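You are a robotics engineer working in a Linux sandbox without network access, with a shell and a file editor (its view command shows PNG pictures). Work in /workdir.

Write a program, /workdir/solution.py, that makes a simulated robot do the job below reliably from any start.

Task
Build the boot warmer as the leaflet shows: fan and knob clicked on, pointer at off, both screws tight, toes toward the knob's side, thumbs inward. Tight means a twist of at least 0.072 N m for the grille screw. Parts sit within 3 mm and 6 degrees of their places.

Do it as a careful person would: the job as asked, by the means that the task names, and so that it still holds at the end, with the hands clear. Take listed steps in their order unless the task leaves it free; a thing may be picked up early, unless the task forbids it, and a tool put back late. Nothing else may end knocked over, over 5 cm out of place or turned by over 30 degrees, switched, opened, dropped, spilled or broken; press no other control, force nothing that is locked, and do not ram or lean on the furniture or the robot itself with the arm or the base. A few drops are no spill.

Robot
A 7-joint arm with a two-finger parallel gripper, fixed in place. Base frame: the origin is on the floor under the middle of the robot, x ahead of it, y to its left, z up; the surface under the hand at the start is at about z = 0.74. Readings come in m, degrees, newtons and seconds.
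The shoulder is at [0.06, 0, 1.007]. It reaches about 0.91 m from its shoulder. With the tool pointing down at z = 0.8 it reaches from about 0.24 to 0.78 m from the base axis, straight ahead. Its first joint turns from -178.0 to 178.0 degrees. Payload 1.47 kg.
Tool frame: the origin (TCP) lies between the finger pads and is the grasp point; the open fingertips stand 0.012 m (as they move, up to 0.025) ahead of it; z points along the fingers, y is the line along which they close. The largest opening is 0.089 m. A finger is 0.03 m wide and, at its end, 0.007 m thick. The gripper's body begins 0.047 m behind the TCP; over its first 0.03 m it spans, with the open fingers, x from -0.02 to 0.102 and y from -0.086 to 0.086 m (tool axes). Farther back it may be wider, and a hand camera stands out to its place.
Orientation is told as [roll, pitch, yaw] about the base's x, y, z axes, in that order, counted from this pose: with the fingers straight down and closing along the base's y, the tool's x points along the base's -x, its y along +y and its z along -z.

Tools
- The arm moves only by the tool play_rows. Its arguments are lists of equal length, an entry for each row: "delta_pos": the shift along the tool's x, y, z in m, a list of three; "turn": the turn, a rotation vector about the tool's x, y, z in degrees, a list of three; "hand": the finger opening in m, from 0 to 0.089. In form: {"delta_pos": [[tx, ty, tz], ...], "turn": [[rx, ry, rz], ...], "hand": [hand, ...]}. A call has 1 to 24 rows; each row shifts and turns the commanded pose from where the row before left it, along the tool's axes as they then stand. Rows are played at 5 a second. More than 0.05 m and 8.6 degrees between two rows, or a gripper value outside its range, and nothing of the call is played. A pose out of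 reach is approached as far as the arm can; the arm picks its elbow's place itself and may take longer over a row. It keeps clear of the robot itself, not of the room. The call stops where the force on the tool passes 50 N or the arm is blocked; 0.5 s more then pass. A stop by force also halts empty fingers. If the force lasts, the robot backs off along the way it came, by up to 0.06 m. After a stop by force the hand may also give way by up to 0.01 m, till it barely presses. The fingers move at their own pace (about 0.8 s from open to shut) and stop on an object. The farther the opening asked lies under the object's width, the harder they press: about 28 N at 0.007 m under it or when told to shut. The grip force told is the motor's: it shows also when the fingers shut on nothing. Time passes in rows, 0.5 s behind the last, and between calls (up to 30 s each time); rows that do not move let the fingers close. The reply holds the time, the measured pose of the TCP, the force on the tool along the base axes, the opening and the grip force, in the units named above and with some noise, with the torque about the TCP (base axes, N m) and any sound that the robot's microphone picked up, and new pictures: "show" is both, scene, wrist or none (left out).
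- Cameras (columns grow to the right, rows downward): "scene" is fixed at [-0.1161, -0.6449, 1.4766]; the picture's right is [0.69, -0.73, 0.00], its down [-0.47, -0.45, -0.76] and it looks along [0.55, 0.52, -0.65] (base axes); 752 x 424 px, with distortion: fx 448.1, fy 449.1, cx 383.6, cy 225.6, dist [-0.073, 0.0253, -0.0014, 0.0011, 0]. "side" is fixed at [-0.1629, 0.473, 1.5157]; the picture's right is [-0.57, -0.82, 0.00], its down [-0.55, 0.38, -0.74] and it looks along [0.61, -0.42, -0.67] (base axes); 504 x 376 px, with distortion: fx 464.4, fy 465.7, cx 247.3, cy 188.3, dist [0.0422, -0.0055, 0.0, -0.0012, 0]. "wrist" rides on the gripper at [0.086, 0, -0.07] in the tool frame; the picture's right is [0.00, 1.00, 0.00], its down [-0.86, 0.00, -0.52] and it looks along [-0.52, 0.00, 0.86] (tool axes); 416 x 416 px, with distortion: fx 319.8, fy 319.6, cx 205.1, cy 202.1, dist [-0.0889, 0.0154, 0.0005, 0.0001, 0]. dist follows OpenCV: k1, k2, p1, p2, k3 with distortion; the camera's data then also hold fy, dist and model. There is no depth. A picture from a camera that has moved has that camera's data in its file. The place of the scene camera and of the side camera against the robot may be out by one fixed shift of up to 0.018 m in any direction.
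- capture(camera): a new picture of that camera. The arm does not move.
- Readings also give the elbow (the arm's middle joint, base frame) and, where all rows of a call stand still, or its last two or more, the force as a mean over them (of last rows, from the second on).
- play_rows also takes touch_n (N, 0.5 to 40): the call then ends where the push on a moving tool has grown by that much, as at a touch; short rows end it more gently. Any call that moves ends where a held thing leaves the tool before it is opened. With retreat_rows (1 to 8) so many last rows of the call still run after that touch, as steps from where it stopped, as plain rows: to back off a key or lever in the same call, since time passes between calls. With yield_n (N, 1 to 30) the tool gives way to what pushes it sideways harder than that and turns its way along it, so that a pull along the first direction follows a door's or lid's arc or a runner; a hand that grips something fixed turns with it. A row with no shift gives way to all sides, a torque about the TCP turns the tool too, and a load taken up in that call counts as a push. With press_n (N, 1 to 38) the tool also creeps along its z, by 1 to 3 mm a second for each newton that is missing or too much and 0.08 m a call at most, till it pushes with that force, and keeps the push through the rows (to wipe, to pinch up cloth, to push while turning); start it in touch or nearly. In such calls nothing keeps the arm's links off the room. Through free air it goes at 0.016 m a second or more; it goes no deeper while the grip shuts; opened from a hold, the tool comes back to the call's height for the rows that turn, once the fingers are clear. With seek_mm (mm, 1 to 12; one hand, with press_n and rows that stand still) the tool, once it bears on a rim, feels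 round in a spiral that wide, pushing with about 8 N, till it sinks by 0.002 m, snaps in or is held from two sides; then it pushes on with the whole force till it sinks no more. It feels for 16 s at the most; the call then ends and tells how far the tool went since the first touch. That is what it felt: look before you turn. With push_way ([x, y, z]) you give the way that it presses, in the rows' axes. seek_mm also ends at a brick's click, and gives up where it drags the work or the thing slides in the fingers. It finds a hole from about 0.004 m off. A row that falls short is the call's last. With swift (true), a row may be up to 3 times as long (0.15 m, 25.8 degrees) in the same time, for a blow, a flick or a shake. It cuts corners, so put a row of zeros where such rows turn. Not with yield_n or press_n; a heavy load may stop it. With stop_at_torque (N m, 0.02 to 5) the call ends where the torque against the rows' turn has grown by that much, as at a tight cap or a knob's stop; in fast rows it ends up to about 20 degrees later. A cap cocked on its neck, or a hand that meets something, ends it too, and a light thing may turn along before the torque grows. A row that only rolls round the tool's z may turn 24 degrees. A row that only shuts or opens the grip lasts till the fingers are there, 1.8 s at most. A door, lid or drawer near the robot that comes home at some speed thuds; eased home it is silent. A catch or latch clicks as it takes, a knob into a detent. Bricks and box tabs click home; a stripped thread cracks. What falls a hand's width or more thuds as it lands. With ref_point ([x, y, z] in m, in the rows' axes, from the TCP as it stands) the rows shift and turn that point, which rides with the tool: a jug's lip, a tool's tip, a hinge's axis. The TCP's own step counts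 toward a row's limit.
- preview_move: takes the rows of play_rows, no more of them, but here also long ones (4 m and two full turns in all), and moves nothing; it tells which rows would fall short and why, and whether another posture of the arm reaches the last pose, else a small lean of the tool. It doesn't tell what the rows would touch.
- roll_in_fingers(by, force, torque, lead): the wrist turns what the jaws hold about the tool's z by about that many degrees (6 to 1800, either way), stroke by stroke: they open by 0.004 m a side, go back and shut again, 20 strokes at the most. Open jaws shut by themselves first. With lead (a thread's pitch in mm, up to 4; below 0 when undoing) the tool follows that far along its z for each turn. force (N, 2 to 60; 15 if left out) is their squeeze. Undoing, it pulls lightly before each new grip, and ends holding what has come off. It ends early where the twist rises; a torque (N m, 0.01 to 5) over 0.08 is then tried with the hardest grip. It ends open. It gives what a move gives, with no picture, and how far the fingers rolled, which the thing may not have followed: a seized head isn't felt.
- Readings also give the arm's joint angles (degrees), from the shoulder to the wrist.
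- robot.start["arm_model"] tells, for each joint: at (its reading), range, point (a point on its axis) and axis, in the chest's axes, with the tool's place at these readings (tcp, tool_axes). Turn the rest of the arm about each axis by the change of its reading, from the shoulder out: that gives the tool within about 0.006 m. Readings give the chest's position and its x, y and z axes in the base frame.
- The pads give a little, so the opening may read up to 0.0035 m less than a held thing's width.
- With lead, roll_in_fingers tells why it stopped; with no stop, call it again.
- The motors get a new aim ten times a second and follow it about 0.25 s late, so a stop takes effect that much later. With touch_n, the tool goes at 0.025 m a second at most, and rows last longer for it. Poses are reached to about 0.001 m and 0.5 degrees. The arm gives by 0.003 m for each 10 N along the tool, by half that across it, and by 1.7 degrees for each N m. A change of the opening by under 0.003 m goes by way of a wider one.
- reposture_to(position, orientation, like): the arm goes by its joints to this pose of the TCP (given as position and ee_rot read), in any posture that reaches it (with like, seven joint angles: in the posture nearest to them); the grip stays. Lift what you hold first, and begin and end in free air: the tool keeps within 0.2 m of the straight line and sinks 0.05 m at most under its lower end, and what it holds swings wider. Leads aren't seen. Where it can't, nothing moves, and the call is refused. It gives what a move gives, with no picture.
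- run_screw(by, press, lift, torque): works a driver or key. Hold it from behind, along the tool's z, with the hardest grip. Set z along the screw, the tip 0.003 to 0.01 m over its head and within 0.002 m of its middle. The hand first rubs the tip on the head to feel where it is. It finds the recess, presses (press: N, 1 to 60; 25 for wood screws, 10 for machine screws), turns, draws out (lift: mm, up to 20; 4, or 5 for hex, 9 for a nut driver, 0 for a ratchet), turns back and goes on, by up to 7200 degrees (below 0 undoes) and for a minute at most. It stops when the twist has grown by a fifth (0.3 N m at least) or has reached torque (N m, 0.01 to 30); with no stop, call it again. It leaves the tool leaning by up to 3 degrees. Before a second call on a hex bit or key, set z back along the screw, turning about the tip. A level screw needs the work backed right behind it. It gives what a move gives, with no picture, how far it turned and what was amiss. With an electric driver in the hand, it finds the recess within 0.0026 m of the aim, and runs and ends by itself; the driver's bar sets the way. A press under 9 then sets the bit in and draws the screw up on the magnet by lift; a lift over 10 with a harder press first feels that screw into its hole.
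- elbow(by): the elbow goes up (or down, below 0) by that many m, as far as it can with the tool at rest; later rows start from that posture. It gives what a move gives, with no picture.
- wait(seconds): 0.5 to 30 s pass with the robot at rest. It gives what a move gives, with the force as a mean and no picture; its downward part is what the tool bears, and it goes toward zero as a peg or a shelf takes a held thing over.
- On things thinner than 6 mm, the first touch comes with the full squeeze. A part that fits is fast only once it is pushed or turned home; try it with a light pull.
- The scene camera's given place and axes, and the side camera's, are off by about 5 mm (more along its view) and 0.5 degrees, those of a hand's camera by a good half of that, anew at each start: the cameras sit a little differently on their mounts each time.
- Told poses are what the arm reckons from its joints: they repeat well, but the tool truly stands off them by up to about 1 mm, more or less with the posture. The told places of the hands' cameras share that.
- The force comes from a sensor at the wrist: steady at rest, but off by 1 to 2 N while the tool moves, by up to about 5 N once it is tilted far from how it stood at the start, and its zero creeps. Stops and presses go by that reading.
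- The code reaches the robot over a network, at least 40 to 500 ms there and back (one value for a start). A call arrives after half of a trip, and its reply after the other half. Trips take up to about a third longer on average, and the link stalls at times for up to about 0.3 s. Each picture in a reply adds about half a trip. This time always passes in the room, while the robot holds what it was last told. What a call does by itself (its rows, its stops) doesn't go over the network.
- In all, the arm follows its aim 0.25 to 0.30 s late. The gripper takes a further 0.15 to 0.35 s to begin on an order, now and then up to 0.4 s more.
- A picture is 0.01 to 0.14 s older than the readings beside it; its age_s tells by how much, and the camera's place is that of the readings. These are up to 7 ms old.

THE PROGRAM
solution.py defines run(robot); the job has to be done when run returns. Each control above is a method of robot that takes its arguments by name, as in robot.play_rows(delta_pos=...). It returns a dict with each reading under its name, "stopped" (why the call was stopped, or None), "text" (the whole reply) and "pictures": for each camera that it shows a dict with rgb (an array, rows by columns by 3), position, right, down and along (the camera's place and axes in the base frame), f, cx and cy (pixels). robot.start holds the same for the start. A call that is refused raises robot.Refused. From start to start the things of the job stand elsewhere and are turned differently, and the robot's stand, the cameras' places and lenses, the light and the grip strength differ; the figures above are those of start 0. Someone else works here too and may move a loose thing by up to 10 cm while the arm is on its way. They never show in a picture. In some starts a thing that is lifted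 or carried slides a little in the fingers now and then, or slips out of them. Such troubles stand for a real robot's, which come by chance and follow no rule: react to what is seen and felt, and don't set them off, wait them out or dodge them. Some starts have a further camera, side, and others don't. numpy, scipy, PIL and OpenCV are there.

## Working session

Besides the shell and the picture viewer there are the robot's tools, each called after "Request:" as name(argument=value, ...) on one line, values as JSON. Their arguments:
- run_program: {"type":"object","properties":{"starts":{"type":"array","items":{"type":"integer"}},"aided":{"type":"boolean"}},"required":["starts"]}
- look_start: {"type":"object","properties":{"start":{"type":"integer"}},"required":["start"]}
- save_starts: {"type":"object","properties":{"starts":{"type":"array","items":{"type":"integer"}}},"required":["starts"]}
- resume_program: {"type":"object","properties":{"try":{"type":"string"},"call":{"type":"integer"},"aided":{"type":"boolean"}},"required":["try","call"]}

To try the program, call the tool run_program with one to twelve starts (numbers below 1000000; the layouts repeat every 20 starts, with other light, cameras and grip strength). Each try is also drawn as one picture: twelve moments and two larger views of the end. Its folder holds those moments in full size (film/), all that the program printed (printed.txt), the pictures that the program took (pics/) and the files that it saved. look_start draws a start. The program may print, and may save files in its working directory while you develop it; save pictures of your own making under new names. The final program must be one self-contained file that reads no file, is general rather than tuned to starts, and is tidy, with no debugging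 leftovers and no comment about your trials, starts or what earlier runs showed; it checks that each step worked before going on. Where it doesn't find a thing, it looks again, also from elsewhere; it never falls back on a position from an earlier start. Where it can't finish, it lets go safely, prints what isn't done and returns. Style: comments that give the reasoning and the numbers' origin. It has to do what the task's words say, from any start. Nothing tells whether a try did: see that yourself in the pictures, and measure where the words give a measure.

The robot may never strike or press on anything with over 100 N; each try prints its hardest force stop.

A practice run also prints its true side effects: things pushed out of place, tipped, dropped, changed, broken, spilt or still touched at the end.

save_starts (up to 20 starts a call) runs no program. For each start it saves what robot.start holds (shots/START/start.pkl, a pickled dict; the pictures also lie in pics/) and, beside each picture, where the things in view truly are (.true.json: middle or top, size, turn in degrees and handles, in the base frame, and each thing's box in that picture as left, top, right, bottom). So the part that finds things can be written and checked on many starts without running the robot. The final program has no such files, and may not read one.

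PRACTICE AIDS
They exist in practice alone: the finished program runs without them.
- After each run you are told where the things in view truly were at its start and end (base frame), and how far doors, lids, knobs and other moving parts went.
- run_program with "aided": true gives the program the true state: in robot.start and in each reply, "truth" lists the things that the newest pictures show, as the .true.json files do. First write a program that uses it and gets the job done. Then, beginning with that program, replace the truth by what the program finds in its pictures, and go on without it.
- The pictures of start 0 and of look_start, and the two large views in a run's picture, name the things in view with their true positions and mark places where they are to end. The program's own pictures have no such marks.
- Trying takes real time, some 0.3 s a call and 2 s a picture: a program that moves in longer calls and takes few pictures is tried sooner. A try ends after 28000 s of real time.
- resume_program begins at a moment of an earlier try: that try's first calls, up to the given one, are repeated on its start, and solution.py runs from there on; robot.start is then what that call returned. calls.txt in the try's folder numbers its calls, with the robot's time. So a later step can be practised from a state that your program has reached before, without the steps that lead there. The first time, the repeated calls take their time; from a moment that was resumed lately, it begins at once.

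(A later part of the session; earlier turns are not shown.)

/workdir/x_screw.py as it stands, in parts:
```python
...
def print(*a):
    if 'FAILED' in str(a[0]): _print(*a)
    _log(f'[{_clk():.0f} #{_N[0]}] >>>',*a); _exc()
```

Request:
resume_program(try="038_start40", call=201)

```text
start 40: the program ran to its end; ended at 597 s after 225 calls; force stops 0; side effects: bd driver is still touched; picture: runs/039_start40/film.png
truly, at the start (base frame, m): filter pad middle [0.338, -0.38, 0.748], turned 76.0 degrees; fan grille middle [0.382, -0.262, 0.752], turned -107.0 degrees; scent pod middle [0.359, 0.294, 0.758], turned 134.0 degrees; boot tube middle [0.306, 0.187, 0.795], turned 103.0 degrees; drip collar middle [0.575, 0.331, 0.746], turned -77.0 degrees; boot nozzle middle [0.563, 0.184, 0.77], turned -45.0 degrees; glove tube middle [0.353, 0.351, 0.772], turned 153.0 degrees; glove nozzle middle [0.511, -0.255, 0.775], turned 150.0 degrees; scent pod middle [0.397, 0.423, 0.758], turned 121.0 degrees; boot tube middle [0.382, 0.086, 0.795], turned -9.0 degrees; drip collar middle [0.419, 0.2, 0.746], turned 31.0 degrees; boot nozzle middle [0.678, 0.398, 0.77], turned -114.0 degrees; glove tube middle [0.6, 0.26, 0.772], turned -13.0 degrees; glove nozzle middle [0.723, -0.33, 0.775], turned -73.0 degrees; fan wheel middle [0.435, -0.505, 0.752], turned 93.0 degrees; timer knob middle [0.344, -0.515, 0.75], turned 10.0 degrees
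truly, at the end (base frame, m): filter pad middle [0.529, -0.051, 0.795], turned 0.0 degrees; fan grille middle [0.528, -0.052, 0.807], turned -90.0 degrees; scent pod middle [0.359, 0.294, 0.758], turned 134.0 degrees; boot tube middle [0.306, 0.187, 0.795], turned 103.0 degrees; drip collar middle [0.575, 0.331, 0.746], turned -77.0 degrees; boot nozzle middle [0.563, 0.184, 0.77], turned -45.0 degrees; glove tube middle [0.353, 0.351, 0.772], turned 153.0 degrees; glove nozzle middle [0.511, -0.255, 0.775], turned 150.0 degrees; scent pod middle [0.397, 0.423, 0.758], turned 121.0 degrees; boot tube middle [0.382, 0.086, 0.795], turned -9.0 degrees; drip collar middle [0.419, 0.2, 0.746], turned 31.0 degrees; boot nozzle middle [0.678, 0.398, 0.77], turned -114.0 degrees; glove tube middle [0.6, 0.26, 0.772], turned -13.0 degrees; glove nozzle middle [0.723, -0.33, 0.775], turned -73.0 degrees; fan wheel middle [0.529, -0.051, 0.772], turned 60.0 degrees; grille screw middle [0.485, -0.05, 0.798], turned -45.0 degrees
```

```bash
cd /workdir; grep "MAP first" runs/039_start40/log.txt; grep "^torque\|^mean\|^force" runs/039_start40/log.txt; grep "MAP [fd][ro]" runs/039_start40/log.txt | paste - - | python3 -c "
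import sys,re,numpy as np
for l in sys.stdin:
    v=[np.array(eval(x)) for x in re.findall(r'\[[^\]]*\]',l)]; t=l.split()[2:4]
    print(t,'free',v[0][:2],'down',v[3],'dF',(v[4]-v[1]).round(1),'dT',(v[5]-v[2]).round(2)[:2])
"
```

```text
MAP first [0.2, 0.1, 14.5] F [-0.06, 0.18, -0.28] T [-0.035, -0.036, 0.0]
force: [-0.1, 0.0, -0.7]
torque: [0.02, 0.0, 0.0]
['0', '0'] free [ 0.1 -0.5] down [-0.1 -0.1 14.4] dF [ 0.   0.1 -1.1] dT [-0.03 -0.02]
['-1', '0'] free [-1.4 -0.5] down [-0.6 -0.8 14.8] dF [ 0.4 -0.2 -0.3] dT [-0.04  0.04]
['0', '-1'] free [-0.1 -1.1] down [-0.4 -1.2 15.3] dF [ 0.5  0.5 -0.4] dT [-0.22  0.05]
['0', '1'] free [-0.8  0. ] down [-0.2 -0.1 14.6] dF [ 0.6  0.1 -0.8] dT [0.01 0.05]
['1', '0'] free [ 0.2 -1.7] down [-0.  -1.1 15.9] dF [ 0.2 -0.2 -0.2] dT [-0.02 -0.04]
['-1', '-1'] free [-1.8 -2.6] down [-1.9 -2.6 16.8] dF [-0.2  0.1 -0.9] dT [-0.01  0.02]
['-1', '1'] free [-1.6 -0.5] down [-1.2 -0.9 16. ] dF [ 0.3 -0.1 -0.2] dT [-0.01  0.05]
['1', '-1'] free [-0.2 -2.4] down [ 0.1 -2.5 16.7] dF [ 0.1  0.2 -0.6] dT [ 0.01 -0.  ]
['1', '1'] free [ 0.3 -0.4] down [ 0.  -0.7 14.6] dF [ 0.2  0.1 -0.8] dT [-0.04 -0.04]
['-2', '0'] free [-2.9 -1.4] down [-2.9 -1.4 16.6] dF [-0.1  0.1 -1.1] dT [0.   0.02]
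['0', '-2'] free [-1.2 -3.4] down [-0.8 -3.7 16.5] dF [ 0.   0.1 -0.8] dT [0.   0.02]
['0', '2'] free [-0.9  0.5] down [-0.3 -0.2 14.5] dF [ 0.3 -0.3 -0.7] dT [0.03 0.05]
['2', '0'] free [ 1.  -1.7] down [ 1.1 -1.5 15.6] dF [-0.   0.1 -0.4] dT [-0.11 -0.03]
['-2', '-1'] free [-2.5 -1.9] down [-2.8 -2.2 16.5] dF [ 0.2  0.1 -0.8] dT [-0.   -0.03]
['-2', '1'] free [-2.7 -0.3] down [-2.5 -0.4 16.4] dF [ 0.1  0.2 -0.7] dT [0.03 0.03]
['-1', '-2'] free [-1.8 -3.2] down [-2.1 -3.5 16.5] dF [ 0.3  0.1 -0.8] dT [ 0.01 -0.04]
['-1', '2'] free [-1.8  0.3] down [-1.6  1.2 16.1] dF [ 0.7 -0.2 -1. ] dT [-0.03  0.13]
['1', '-2'] free [-1.  -2.9] down [-1.  -2.9 16.4] dF [ 0.  -0.1 -1.2] dT [-0.02 -0.02]
['1', '2'] free [-0.6  1.1] down [ 0.2  0.9 15.9] dF [-0.1 -0.2 -0.5] dT [0.07 0.01]
['2', '-1'] free [ 0.9 -1.8] down [ 1.3 -1.8 16.1] dF [-0.4 -0.1 -0.5] dT [ 0.01 -0.02]
['2', '1'] free [ 1.5 -0.5] down [ 1.1 -0.6 15.7] dF [-0.3  0.1 -0.4] dT [-0.01 -0.07]
['-2', '-2'] free [-1.7 -3. ] down [-1.6 -3.  16.5] dF [ 0.1  0.1 -1.1] dT [ 0.02 -0.  ]
['-2', '2'] free [-1.9  0.9] down [-2.1  0.9 16.5] dF [-0.  -0.1 -0.8] dT [-0.02 -0.01]
['2', '-2'] free [ 1.9 -2.9] down [ 1.8 -3.2 16.5] dF [ 0.1  0.  -0.8] dT [ 0.01 -0.02]
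['2', '2'] free [2.  0.6] down [ 1.4  0.7 15.6] dF [-0.4  0.3 -0.4] dT [ 0.03 -0.04]
['-3', '0'] free [-3.3 -1.4] down [-3.5 -1.1 16.6] dF [-0.  -0.1 -1.2] dT [-0.02 -0.01]
['0', '-3'] free [-0.1 -4.5] down [-0.2 -4.2 16.7] dF [ 0.1  0.  -0.9] dT [0.   0.01]
['0', '3'] free [-0.2  1.7] down [-0.1  1.1 16.1] dF [ 0.  -0.1 -0.1] dT [0.08 0.04]
['3', '0'] free [ 2.8 -1.1] down [ 2.9 -1.2 16.5] dF [ 0. -0. -0.] dT [-0.01 -0.01]
['-3', '-1'] free [-3.3 -1.7] down [-3.4 -2.  16.5] dF [-0.1  0.3 -0.9] dT [0.05 0.01]
['-3', '1'] free [-3.2  0.3] down [-3.   0.1 16.5] dF [-0.1  0.1 -0.8] dT [0.01 0.04]
['-1', '-3'] free [-1.1 -4.2] down [-1.  -4.  16.5] dF [-0.1 -0.2 -0.9] dT [-0.02  0.  ]
['-1', '3'] free [-1.5  2. ] down [-1.8  1.7 16.1] dF [ 0.1  0.1 -1.1] dT [ 0.   -0.04]
['1', '-3'] free [ 0.8 -4.3] down [ 0.8 -4.3 16.5] dF [ 0.  -0.1 -0.8] dT [-0.02  0.04]
['1', '3'] free [0.6 1.9] down [ 0.5  1.8 16.7] dF [ 0.   0.2 -0.8] dT [0.02 0.02]
['3', '-1'] free [ 2.6 -1.4] down [ 2.8 -1.8 16.4] dF [ 0.1 -0.3 -1. ] dT [-0.02  0.01]
['3', '1'] free [ 2.7 -0.1] down [ 3.1 -0.2 16.5] dF [ 0.   0.1 -0.7] dT [-0.01  0.01]
```

```bash
cd /workdir && wc -l src/*.py && cat src/j_job.py
```

```text
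   163 src/a_geom.py
    56 src/b0_hand.py
   317 src/c_edges.py
   137 src/d_parts.py
   428 src/e_find.py
   159 src/f_arm.py
   319 src/g_plan.py
    31 src/h_steps.py
   365 src/i_handling.py
   439 src/j_job.py
  2414 total
# ---------------------------------------------------------------- the job

# Where a part meets the rim instead of going in, it is tried beside that. The mates' chamfers catch it
# within 1.4 mm. Offsets are along the pads and across them in mm, and about the upright in degrees.
RETRIES = [(0, 0, 0), (1.8, 0, 0), (-1.8, 0, 0), (0, 1.8, 0), (0, -1.8, 0), (0, 0, 4), (0, 0, -4), (3.6, 0, 0), (-3.6, 0, 0),
           (1.8, 1.8, 0), (-1.8, -1.8, 0), (1.8, -1.8, 0), (-1.8, 1.8, 0)]
HANDLE, GRIP_BEHIND = 33 * MM, 50 * MM  # the driver's width where it is held, and how far behind its neck that is
THREAD = 5.3 * MM  # how far a screw goes down from standing on its thread
TWIST = 0.2  # N m: nearly three times the 0.072 asked for, as the wrist's reading is good to about 0.03


def driver_hold(lean, grip):
    """The driver's pose in the tool frame, when the middle of its handle is so far ahead of the TCP."""
    return pose(grip * UP, rotation([0, lean, 0])) @ pose(GRIP_BEHIND * UP)


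def levered(tip, yaw, tilt, slope, pivot):
    """The tool pose for a driver whose tip is at a point and which points toward yaw and down by slope,
    when its handle turns between the pads about pivot (in the tool frame)."""
    axes, slope = tool_axes(yaw, tilt), np.radians(slope)
    along = spin(yaw)[:3, 0] * np.cos(slope) - UP * np.sin(slope)
    return pose(tip - (SHAFT + GRIP_BEHIND) * along - axes @ pivot, axes)


class Job(Handling):

    def __init__(self, robot):
        super().__init__(robot)
        self.seats = leaflet_steps()
        self.base_is_known = True
        self.loose_screws = [seat for seat in self.seats if seat.kind is SCREW]

    def attempt(self, step, *arguments, times=10):
        """Does a step, and again after each setback."""
        self.planner.tried, self.visited = [], []
        for attempt in range(times):
            try:
                if attempt:
                    self.recover()
                return step(*arguments)
            except self.setbacks as setback:
                print(f"setback: {setback}")
        raise Setback("too many setbacks")

    def build(self):
        self.survey()
        for seat in self.seats:
            if seat.kind is KNOB:
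                self.attempt(self.tighten_screws, times=20)
                self.attempt(self.tidy)
            self.attempt(self.fit_part, seat)
            print(f"fitted: {seat.kind.name}")
        self.rise_to_survey()

    def loose(self, kind):
        """The loose things of a kind; if none is known, they are looked for."""
        if all(thing.fitted for thing in self.bench.of(kind)):
            self.look_everywhere([kind])
        found = [thing for thing in self.bench.of(kind) if not thing.fitted]
        if not found:
            raise Setback(f"no {kind.name} was found")
        return found

    def check_base(self, picture, reaches):
        """Finds the base afresh, since it stands loose and the arm's errors change with its posture."""
        others = self.bench.shapes(but=[self.bench.base])
        if self.held:
            others.append((self.held.kind.shape, picture.tool @ self.hold))
        frame, share = fit(BASE.shape, self.bench.base.frame, [picture], LEVEL, reaches, others)
        if share > 0.22:
            self.bench.move_base(frame)
        return share > 0.22

    def look_at_base(self):
        """A picture from above the base, which has to be there."""
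        picture = self.arm.look()
        self.base_is_known = self.check_base(picture, (10, 6, 4, 3, 2))
        if not self.base_is_known:
            raise Setback("the base was not where it had been")
        return picture

    def find_base_again(self):
        self.rise_to_survey()
        pictures = self.views(overview(azimuth(self.bench.base.frame[:3, 3])))
        frame, share = find_base(pictures)
        if share < 0.22:
            raise Setback("the base was not found")
        self.bench.move_base(frame)
        self.base_is_known = True

    # -- parts

    def plan(self, seat, things, ignore=()):
        best = NO_WAY
        for thing in things:
            best = self.planner.to_seat(thing, seat, ignore, best)
        return best

    def fit_part(self, seat):
        if not seat.thing:
            self.bring(seat)
        self.check_seated(seat)

    def prepare(self, seat):
        """Clears the base, stands a part up and makes room for it, as far as is needed. Gives the way to the seat."""
        for _ in range(6):
            strays = sorted(self.bench.strays(), key=lambda thing: thing.kind is seat.kind)
            things = strays or self.loose(seat.kind)
            standing = [thing for thing in things if not thing.fallen]
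            if strays and (len(strays) > 1 or strays[0].kind is not seat.kind):
                self.shift(strays[0])
            elif (way := self.plan(seat, standing)).grasp:
                return way
            elif not standing:
                self.stand_up(things[len(self.planner.tried) // 4 % len(things)])
            elif not self.clear_way(lambda ignore: self.plan(seat, standing, ignore).grasp,
                                    [thing.frame for thing in standing] + [self.bench.base.frame @ seat.frame]):
                thing = standing[len(self.planner.tried) % len(standing)]
                self.shift(thing, lambda stand_in: self.planner.to_seat(stand_in, seat, [thing]).cost)
        raise Setback(f"no way was found to fit the {seat.kind.name}")

    def bring(self, seat):
        way = self.prepare(seat)
        goal = inverse(self.bench.base.frame) @ way.goal
        self.take(way)
        self.insert(seat, goal, way.short)
        seat.thing = self.let_go(3 * MM)
        seat.thing.frame, seat.thing.fitted = self.bench.base.frame @ goal, True
        self.go(raised(self.arm.aim, 0.045), stride=0.015)
        self.rise()

    def find_mouth(self, seat, picture):
        """How far the mate's opening lies from its due place: the grille and the tubes have about 1.5 mm of play."""
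        if seat.mouth:
            due, held = self.bench.base.frame @ seat.frame, [(self.held.kind.shape, picture.tool @ self.hold)]
            found, share = fit(seat.mouth, due, [picture], LEVEL[:2], (4, 3, 2), held)
            if share > 0.6 and apart(found, due) < 2.5 * MM:
                return found[:3, 3] - due[:3, 3]
        return np.zeros(3)

    def insert(self, seat, goal, short):
        """Takes the held part to its seat; goal is its pose there, in the base's frame."""
        def tool(above, offset=(0, 0, 0)):
            frame = self.bench.base.frame @ goal
            across = unit((frame @ inverse(self.hold))[:3, 1] * [1, 1, 0])
            by = MM * (offset[0] * np.cross(across, UP) + offset[1] * across) + above * UP
            return shifted(frame, by) @ spin(offset[2]) @ inverse(self.hold)

        self.travel(tool(seat.depth + 0.012))
        picture = self.look_at_base()
        self.check_hold(picture)
        mouth = self.find_mouth(seat, picture)
        self.go(tool(seat.depth + 0.014))
        for offset in np.array(RETRIES) * (0.6 if seat.kind is SCREW else 1):
            picture = self.arm.look()
            self.check_hold(picture)
            self.check_base(picture, (4, 3, 2))
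            rim = shifted(tool(seat.depth, offset), mouth)
            if self.enter(seat, rim) and self.press_home(seat, tool(0, offset), short):
                return
            self.go(raised(self.arm.aim, rim[2, 3] + 0.011 - self.arm.aim[2, 3]), stride=0.01)
        raise Setback(f"the {seat.kind.name} did not go in")

    def enter(self, seat, rim):
        """Lowers the part a little way past its mate's rim. Tells whether it got past.

        The joints stick by up to 1 mm, so the way down is in steps that each make up for the last one's error.
        At 5 mm a second, the arm's lag adds only 4 N to a touch, which does not yet tilt the part in the fingers.
        """
        for above in (8, 5, 2.5):
            self.go(raised(rim, above * MM))
            self.arm.aim = self.arm.tool
        entered = any(self.arm.move(raised(rim, -2.5 * MM), touch=force, stride=MM) for force in seat.forces[:2])
        self.check_grip()
        return entered

    def press_home(self, seat, home, short):
        """Pushes the part down by touch, with more force where it rubs or has to click. Tells whether it went in."""
        if seat.mouth:  # the part takes its loose mate along to where both belong
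            self.arm.move(raised(home, self.arm.aim[2, 3] - home[2, 3]), touch=3, stride=MM)
        self.arm.heard = ""
        for force in seat.forces:
            self.arm.move(raised(home, short or -(2 + force / 3) * MM), touch=force, stride=(1 if seat.kind is SCREW else 3.5) * MM)
            self.check_grip()
            left = self.arm.tool[2, 3] - home[2, 3] - short
            if "snap" in self.arm.heard if seat.clicks else left < 1.5 * MM:
                break
            if force > 3 and left > seat.depth - short - 4 * MM:
                return False
        self.arm.settle()
        if seat.clicks:  # where the sound was missed, a light pull does not lift the part
            return "snap" in self.arm.heard or left < 2.5 * MM and not self.arm.move(raised(self.arm.aim, 5 * MM), touch=4, stride=MM)
        if seat.kind is SCREW and left < 4 * MM:  # a screw that has tipped over comes as low, but does not resist sideways
            there = self.arm.aim
            caught = not self.arm.move(shifted(there, 4 * MM * self.bench.base.frame[:3, 0]), touch=1.5, stride=0.6 * MM)
            self.go(there)
            return caught
        return left < 4 * MM  # the part may hang lower in the fingers than was seen

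    def sitting(self, thing):
        """How high over its place a fitted thing shows, or None if it does not show there at all.

        The first picture is from where the hand is. Where that leaves a doubt, more are taken from other sides.
        """
        heights, curves = np.arange(-2, 100 if thing.kind is COLLAR else 32) * MM, []
        for picture in itertools.chain([self.arm.look()], self.side_views(thing.middle, (0.2, 0.26, 0.34), (-10, 0, 15), [thing])):
            self.check_base(picture, (6, 4, 3, 2))
            if picture.shows(carry(thing.frame, thing.kind.shape.skin)).mean() > 0.6:
                others = [(other.kind.body, other.frame) for other in self.bench.all(but=[thing])]
                curves.append([borne_out(thing.kind.shape, raised(thing.frame, height), [picture], others) for height in heights])
                shares = np.mean(curves, 0)
                if shares.max() > 0.45 and heights[shares.argmax()] < 2.5 * MM:
                    break
        if not curves or shares.max() < 0.3:
            return None
        return heights[shares.argmax()] if shares.max() > 1.2 * shares[heights < 2.5 * MM].max() else 0.0

    def check_seated(self, seat):
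        """A part that is seen off its seat counts as loose again. One that is seen nowhere is where it was felt to go."""
        thing, height = seat.thing, self.sitting(seat.thing)
        if height is None:
            self.bench.things.remove(thing)
            self.look_around(thing.middle, [thing.kind])
            if thing.kind in self.bench.missing():
                self.bench.things.append(thing)
                print(f"the {thing.kind.name} was felt to go in, but could not be seen there")
                return
        if height != 0:
            seat.thing, thing.fitted, thing.frame = None, False, raised(thing.frame, height or 0)
            raise Setback(f"the {thing.kind.name} did not stay in its place")

    # -- screws

    def driver_grasp(self, driver, ignore=()):
        """From above, across the handle, with the tool's x toward the tip and the fingertips 6 mm over the bench.

        The handle is round, so the hand may lean away from what stands close by. None if there is no room.
        """
        space, middle = Space(self.bench.all(but=[driver, *ignore])), carry(driver.frame, -GRIP_BEHIND * UP)
        for roll in (0, 6, -6, 12, -12):
            axes = tool_axes(heading(driver.frame[:3, 2])) @ rotation([roll, 0, 0])
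            tool = pose(middle - axes[:, 2] * (tip_depth(HANDLE) - (10 - abs(roll) / 4) * MM), axes)
            grasp = Grasp(HANDLE, inverse(tool) @ driver.frame, 0)
            if self.planner.pick_room(grasp, driver.frame, space) > 1.5 * MM:
                return grasp
        return None

    def in_socket(self, outward, height, share):
        """The tool's pose with the driver's tip at a boot socket, so far outward and so high (mm), and a share of the
        way from square to the fingers to along them.

        At first the tool leans 47 degrees toward the tip, so that the handle stays clear of the base.
        """
        base = self.bench.base.frame
        tip = carry(base, np.array([-outward, BOOT_SOCKETS[0][1], height]) * MM)
        return levered(tip, heading(-base[:3, 0]), -47 * (1 - share), 50 + 40 * share, 14.5 * MM * UP)

    def lay_down(self, home, pivot):
        """The tool's poses while the driver's tip rests on the bench and the handle is lowered."""
        tip, yaw = [*carry(home, SHAFT * UP)[:2], TABLE + MM], heading(home[:3, 2])
        return [levered(tip, yaw, 45 * (1 - share), 45 - 38 * share, pivot) for share in np.linspace(0, 1, 11)]

    def driver_home(self, home, ignore=()):
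        """The place nearest the driver's own where the hand has room to lay it down and open, or None."""
        space, aside = Space(self.bench.all(but=ignore)), unit(np.cross(UP, home[:3, 2]))
        for across, along in sorted(itertools.product((0, 12, -12, 24, -24), (0, 20, -20)), key=np.linalg.norm):
            place = shifted(home, MM * (across * aside + along * np.cross(aside, UP)))
            poses, body = self.lay_down(place, 20 * MM * UP), carry(place, DRIVER.shape.skin)
            if (self.bench.top.distance(body).max() < -0.01 or across == along == 0) and space.room(body + 5 * MM * UP) > 3 * MM \
                    and all(space.hand_room(tool, HANDLE + 0.01) > 2 * MM for tool in poses):
                return place
        return None

    def driver_has_room(self, driver, ignore=()):
        space = Space(self.bench.all(but=[driver, *ignore]))
        return self.driver_grasp(driver, ignore) and self.driver_home(self.homes[DRIVER], [driver, *ignore]) is not None \
            and all(space.hand_room(self.in_socket(110, -18, share), HANDLE) > 3 * MM for share in np.linspace(0, 1, 11))

    def follow_driver(self):
        """Finds how the driver leans, to some 5 degrees, and how it has slid, by its yellow neck; its steel is too faint."""
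        picture = self.arm.look()
        mask = np.ones_like(picture.clear)

        def match(state):
            return colour_match(DRIVER, picture.tool @ driver_hold(*state), [picture], [mask])

        rough = max(itertools.product(range(-20, 105, 4), (4 * MM, 12 * MM, 20 * MM)), key=match)
        best = max(itertools.product(rough[0] + np.arange(-4, 4.1), rough[1] + np.arange(-6, 6.1, 2) * MM), key=match)
        if match(best) < 0.3:
            raise Setback("the screwdriver was not seen in the hand")
        self.hold = driver_hold(*best)
        return best

    def take_driver(self):
        driver = self.loose(DRIVER)[0]
        if DRIVER not in self.handled:
            self.homes[DRIVER] = driver.frame
        if not self.driver_has_room(driver):
            self.clear_way(lambda ignore: self.driver_has_room(driver, ignore), [driver.frame, self.bench.base.frame])
        grasp = self.driver_grasp(driver)
        if not grasp:
            self.drag(driver)
            raise Setback("the hand had no room at the screwdriver")
        self.take(Transfer(0, driver, grasp))
        self.arm.grip(0)
        self.held_opening = self.arm.opening

    def set_driver_straight(self):
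        """Levers the driver round between the pads till it points along the fingers.

        Its tip goes into a boot socket, whose walls are 71.6 and 112.4 mm from the base's middle, and the hand swings
        over it. It ends against the outer wall, 1.2 mm farther than the shaft allows, since it springs back by that.
        """
        def tip_at(outward, height):
            tool, point = self.in_socket(outward, height, 1 - slant), np.array([-outward, BOOT_SOCKETS[0][1], height]) * MM
            return shifted(tool, carry(self.bench.base.frame, point) - carry(tool @ self.hold, SHAFT * UP))

        slant = np.clip(np.degrees(np.arctan2(self.hold[0, 2], self.hold[2, 2])) / 87, 0, 1)
        self.travel(tip_at(92 - 26 * slant, 46))
        self.look_at_base()
        self.go(tip_at(92 - 26 * slant, 46))
        self.go(tip_at(92 + 14 * slant, -16), touch=4)
        if slant < 0.1:
            self.go(self.in_socket(66, -18, 1))
        for share in np.linspace(1 - slant, 1, 2 + int(9 * slant))[1:]:
            self.go(self.in_socket(110.8, -18, share))
        self.go(self.in_socket(98, -18, 1))
        self.go(raised(self.arm.aim, 0.06))
        lean, grip = self.follow_driver()
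        if abs(lean) > 12:
            raise Setback("the screwdriver did not come straight")
        self.hold = driver_hold(0, grip)

    def drive(self, seat):
        """Runs a screw down with the upright driver till the wrist reads the twist, twice in a row."""
        def over(height):
            point = carry(self.bench.base.frame, [*seat.frame[:2, 3], height])
            return pose(point + (self.hold[2, 3] + SHAFT) * UP, tool_axes(azimuth(point)))

        self.travel(over(0.04))
        self.go(over(0.04))
        self.look_at_base()
        self.go(over(0.024))
        if self.arm.move(over(-0.004), touch=2, stride=1.5 * MM):
            raise Setback("the screwdriver did not meet the screw's head")
        self.go(raised(self.arm.aim, 6 * MM))
        tight = 0
        for _ in range(10):
            self.arm.note(self.robot.run_screw(by=3000, press=6, lift=4, torque=TWIST))
            self.arm.aim, reply = self.arm.tool, self.arm.reply
            self.check_grip()
            seat.turned += reply["turned"]
            tight = tight + 1 if "twist" in str(reply["stopped"]) else 0
            if tight > 1 and reply["turned"] < 90 or reply["stopped"] and not tight:
                break
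        # The driver has leant over a little meanwhile; its tip is at the screw.
        tip = carry(inverse(self.arm.tool) @ self.bench.base.frame, [*seat.frame[:2, 3], 0.01])
        self.hold = driver_hold(np.degrees(tip[0] / (SHAFT + GRIP_BEHIND)), self.hold[2, 3] - GRIP_BEHIND)
        self.go(raised(self.arm.aim, 0.02))
        if tight < 2:
            raise Setback(f"a screw did not come tight ({reply['stopped']})")
        # The thread takes some six turns. A stop much sooner may be the bit wedged beside the head, so it has to repeat.
        if seat.turned < 1000:
            seat.turned = np.inf
            raise Setback("a screw came tight too soon")

    def put_driver_back(self):
        self.rise()
        home = self.driver_home(self.homes[DRIVER])
        if home is None:
            raise Setback("the screwdriver's place is taken")
        first, *arc = self.lay_down(home, self.follow_driver()[1] * UP)
        self.travel(raised(first, 0.02))
        self.go(raised(first, 0.02))
        self.arm.move(raised(first, -6 * MM), touch=1.5, stride=3 * MM)
        for tool in arc:
            self.go(tool)
        self.arm.move(raised(self.arm.aim, -0.012), touch=3, stride=3 * MM)
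        self.let_go(5 * MM).frame = home
        self.rise()

    def recover(self):
        """The driver is kept in the hand after a setback, unless it has been lost or the base has to be looked for."""
        if self.held and self.held.kind is DRIVER and self.grips():
            self.rise()
            if not self.base_is_known:
                self.put_driver_back()
        else:
            super().recover()
        if not self.base_is_known:
            self.find_base_again()

    def tighten_screws(self):
        if self.loose_screws and not self.held:
            self.take_driver()
        while self.loose_screws:
            self.set_driver_straight()
            self.drive(self.loose_screws[0])
            screw = self.loose_screws.pop(0).thing
            screw.frame = raised(screw.frame, -THREAD)
            print("tightened: screw")
        if self.held:
            self.put_driver_back()

    def tidy(self):
        """Checks that the driver lies where it lay, well within the 50 mm and 30 degrees allowed, or puts it there."""
        driver, home = self.loose(DRIVER)[0], self.homes[DRIVER]
        grasp = self.driver_grasp(driver)
        if grasp:
            self.arm.grip(grasp.opening)
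            self.travel(backed(grasp.tool(driver.frame), LOOK))
            self.review(driver)
        if np.linalg.norm(driver.middle - carry(home, DRIVER.shape.middle)) > 0.04 or angle_between(driver.frame[:3, 2], home[:3, 2]) > 20:
            self.take_driver()
            self.set_down(home)
            raise Setback("the screwdriver had come to lie off its place")

    def give_up(self):
        """Leaves what is held on the bench, and tells what is not done."""
        for _ in range(3 if self.planner else 0):
            try:
                self.recover()
                if self.held:
                    self.put_driver_back()
                self.rise_to_survey()
                break
            except self.setbacks as setback:
                print(f"setback: {setback}")
        steps = [f"fit a {seat.kind.name}" for seat in self.seats if not seat.thing] + ["tighten a screw"] * len(self.loose_screws)
        print("not done: " + (", ".join(steps) or "the last checks"))


def run(robot):
    job = Job(robot)
    try:
        job.build()
    except job.setbacks as setback:
        print(f"stopped: {setback}")
        job.give_up()
```

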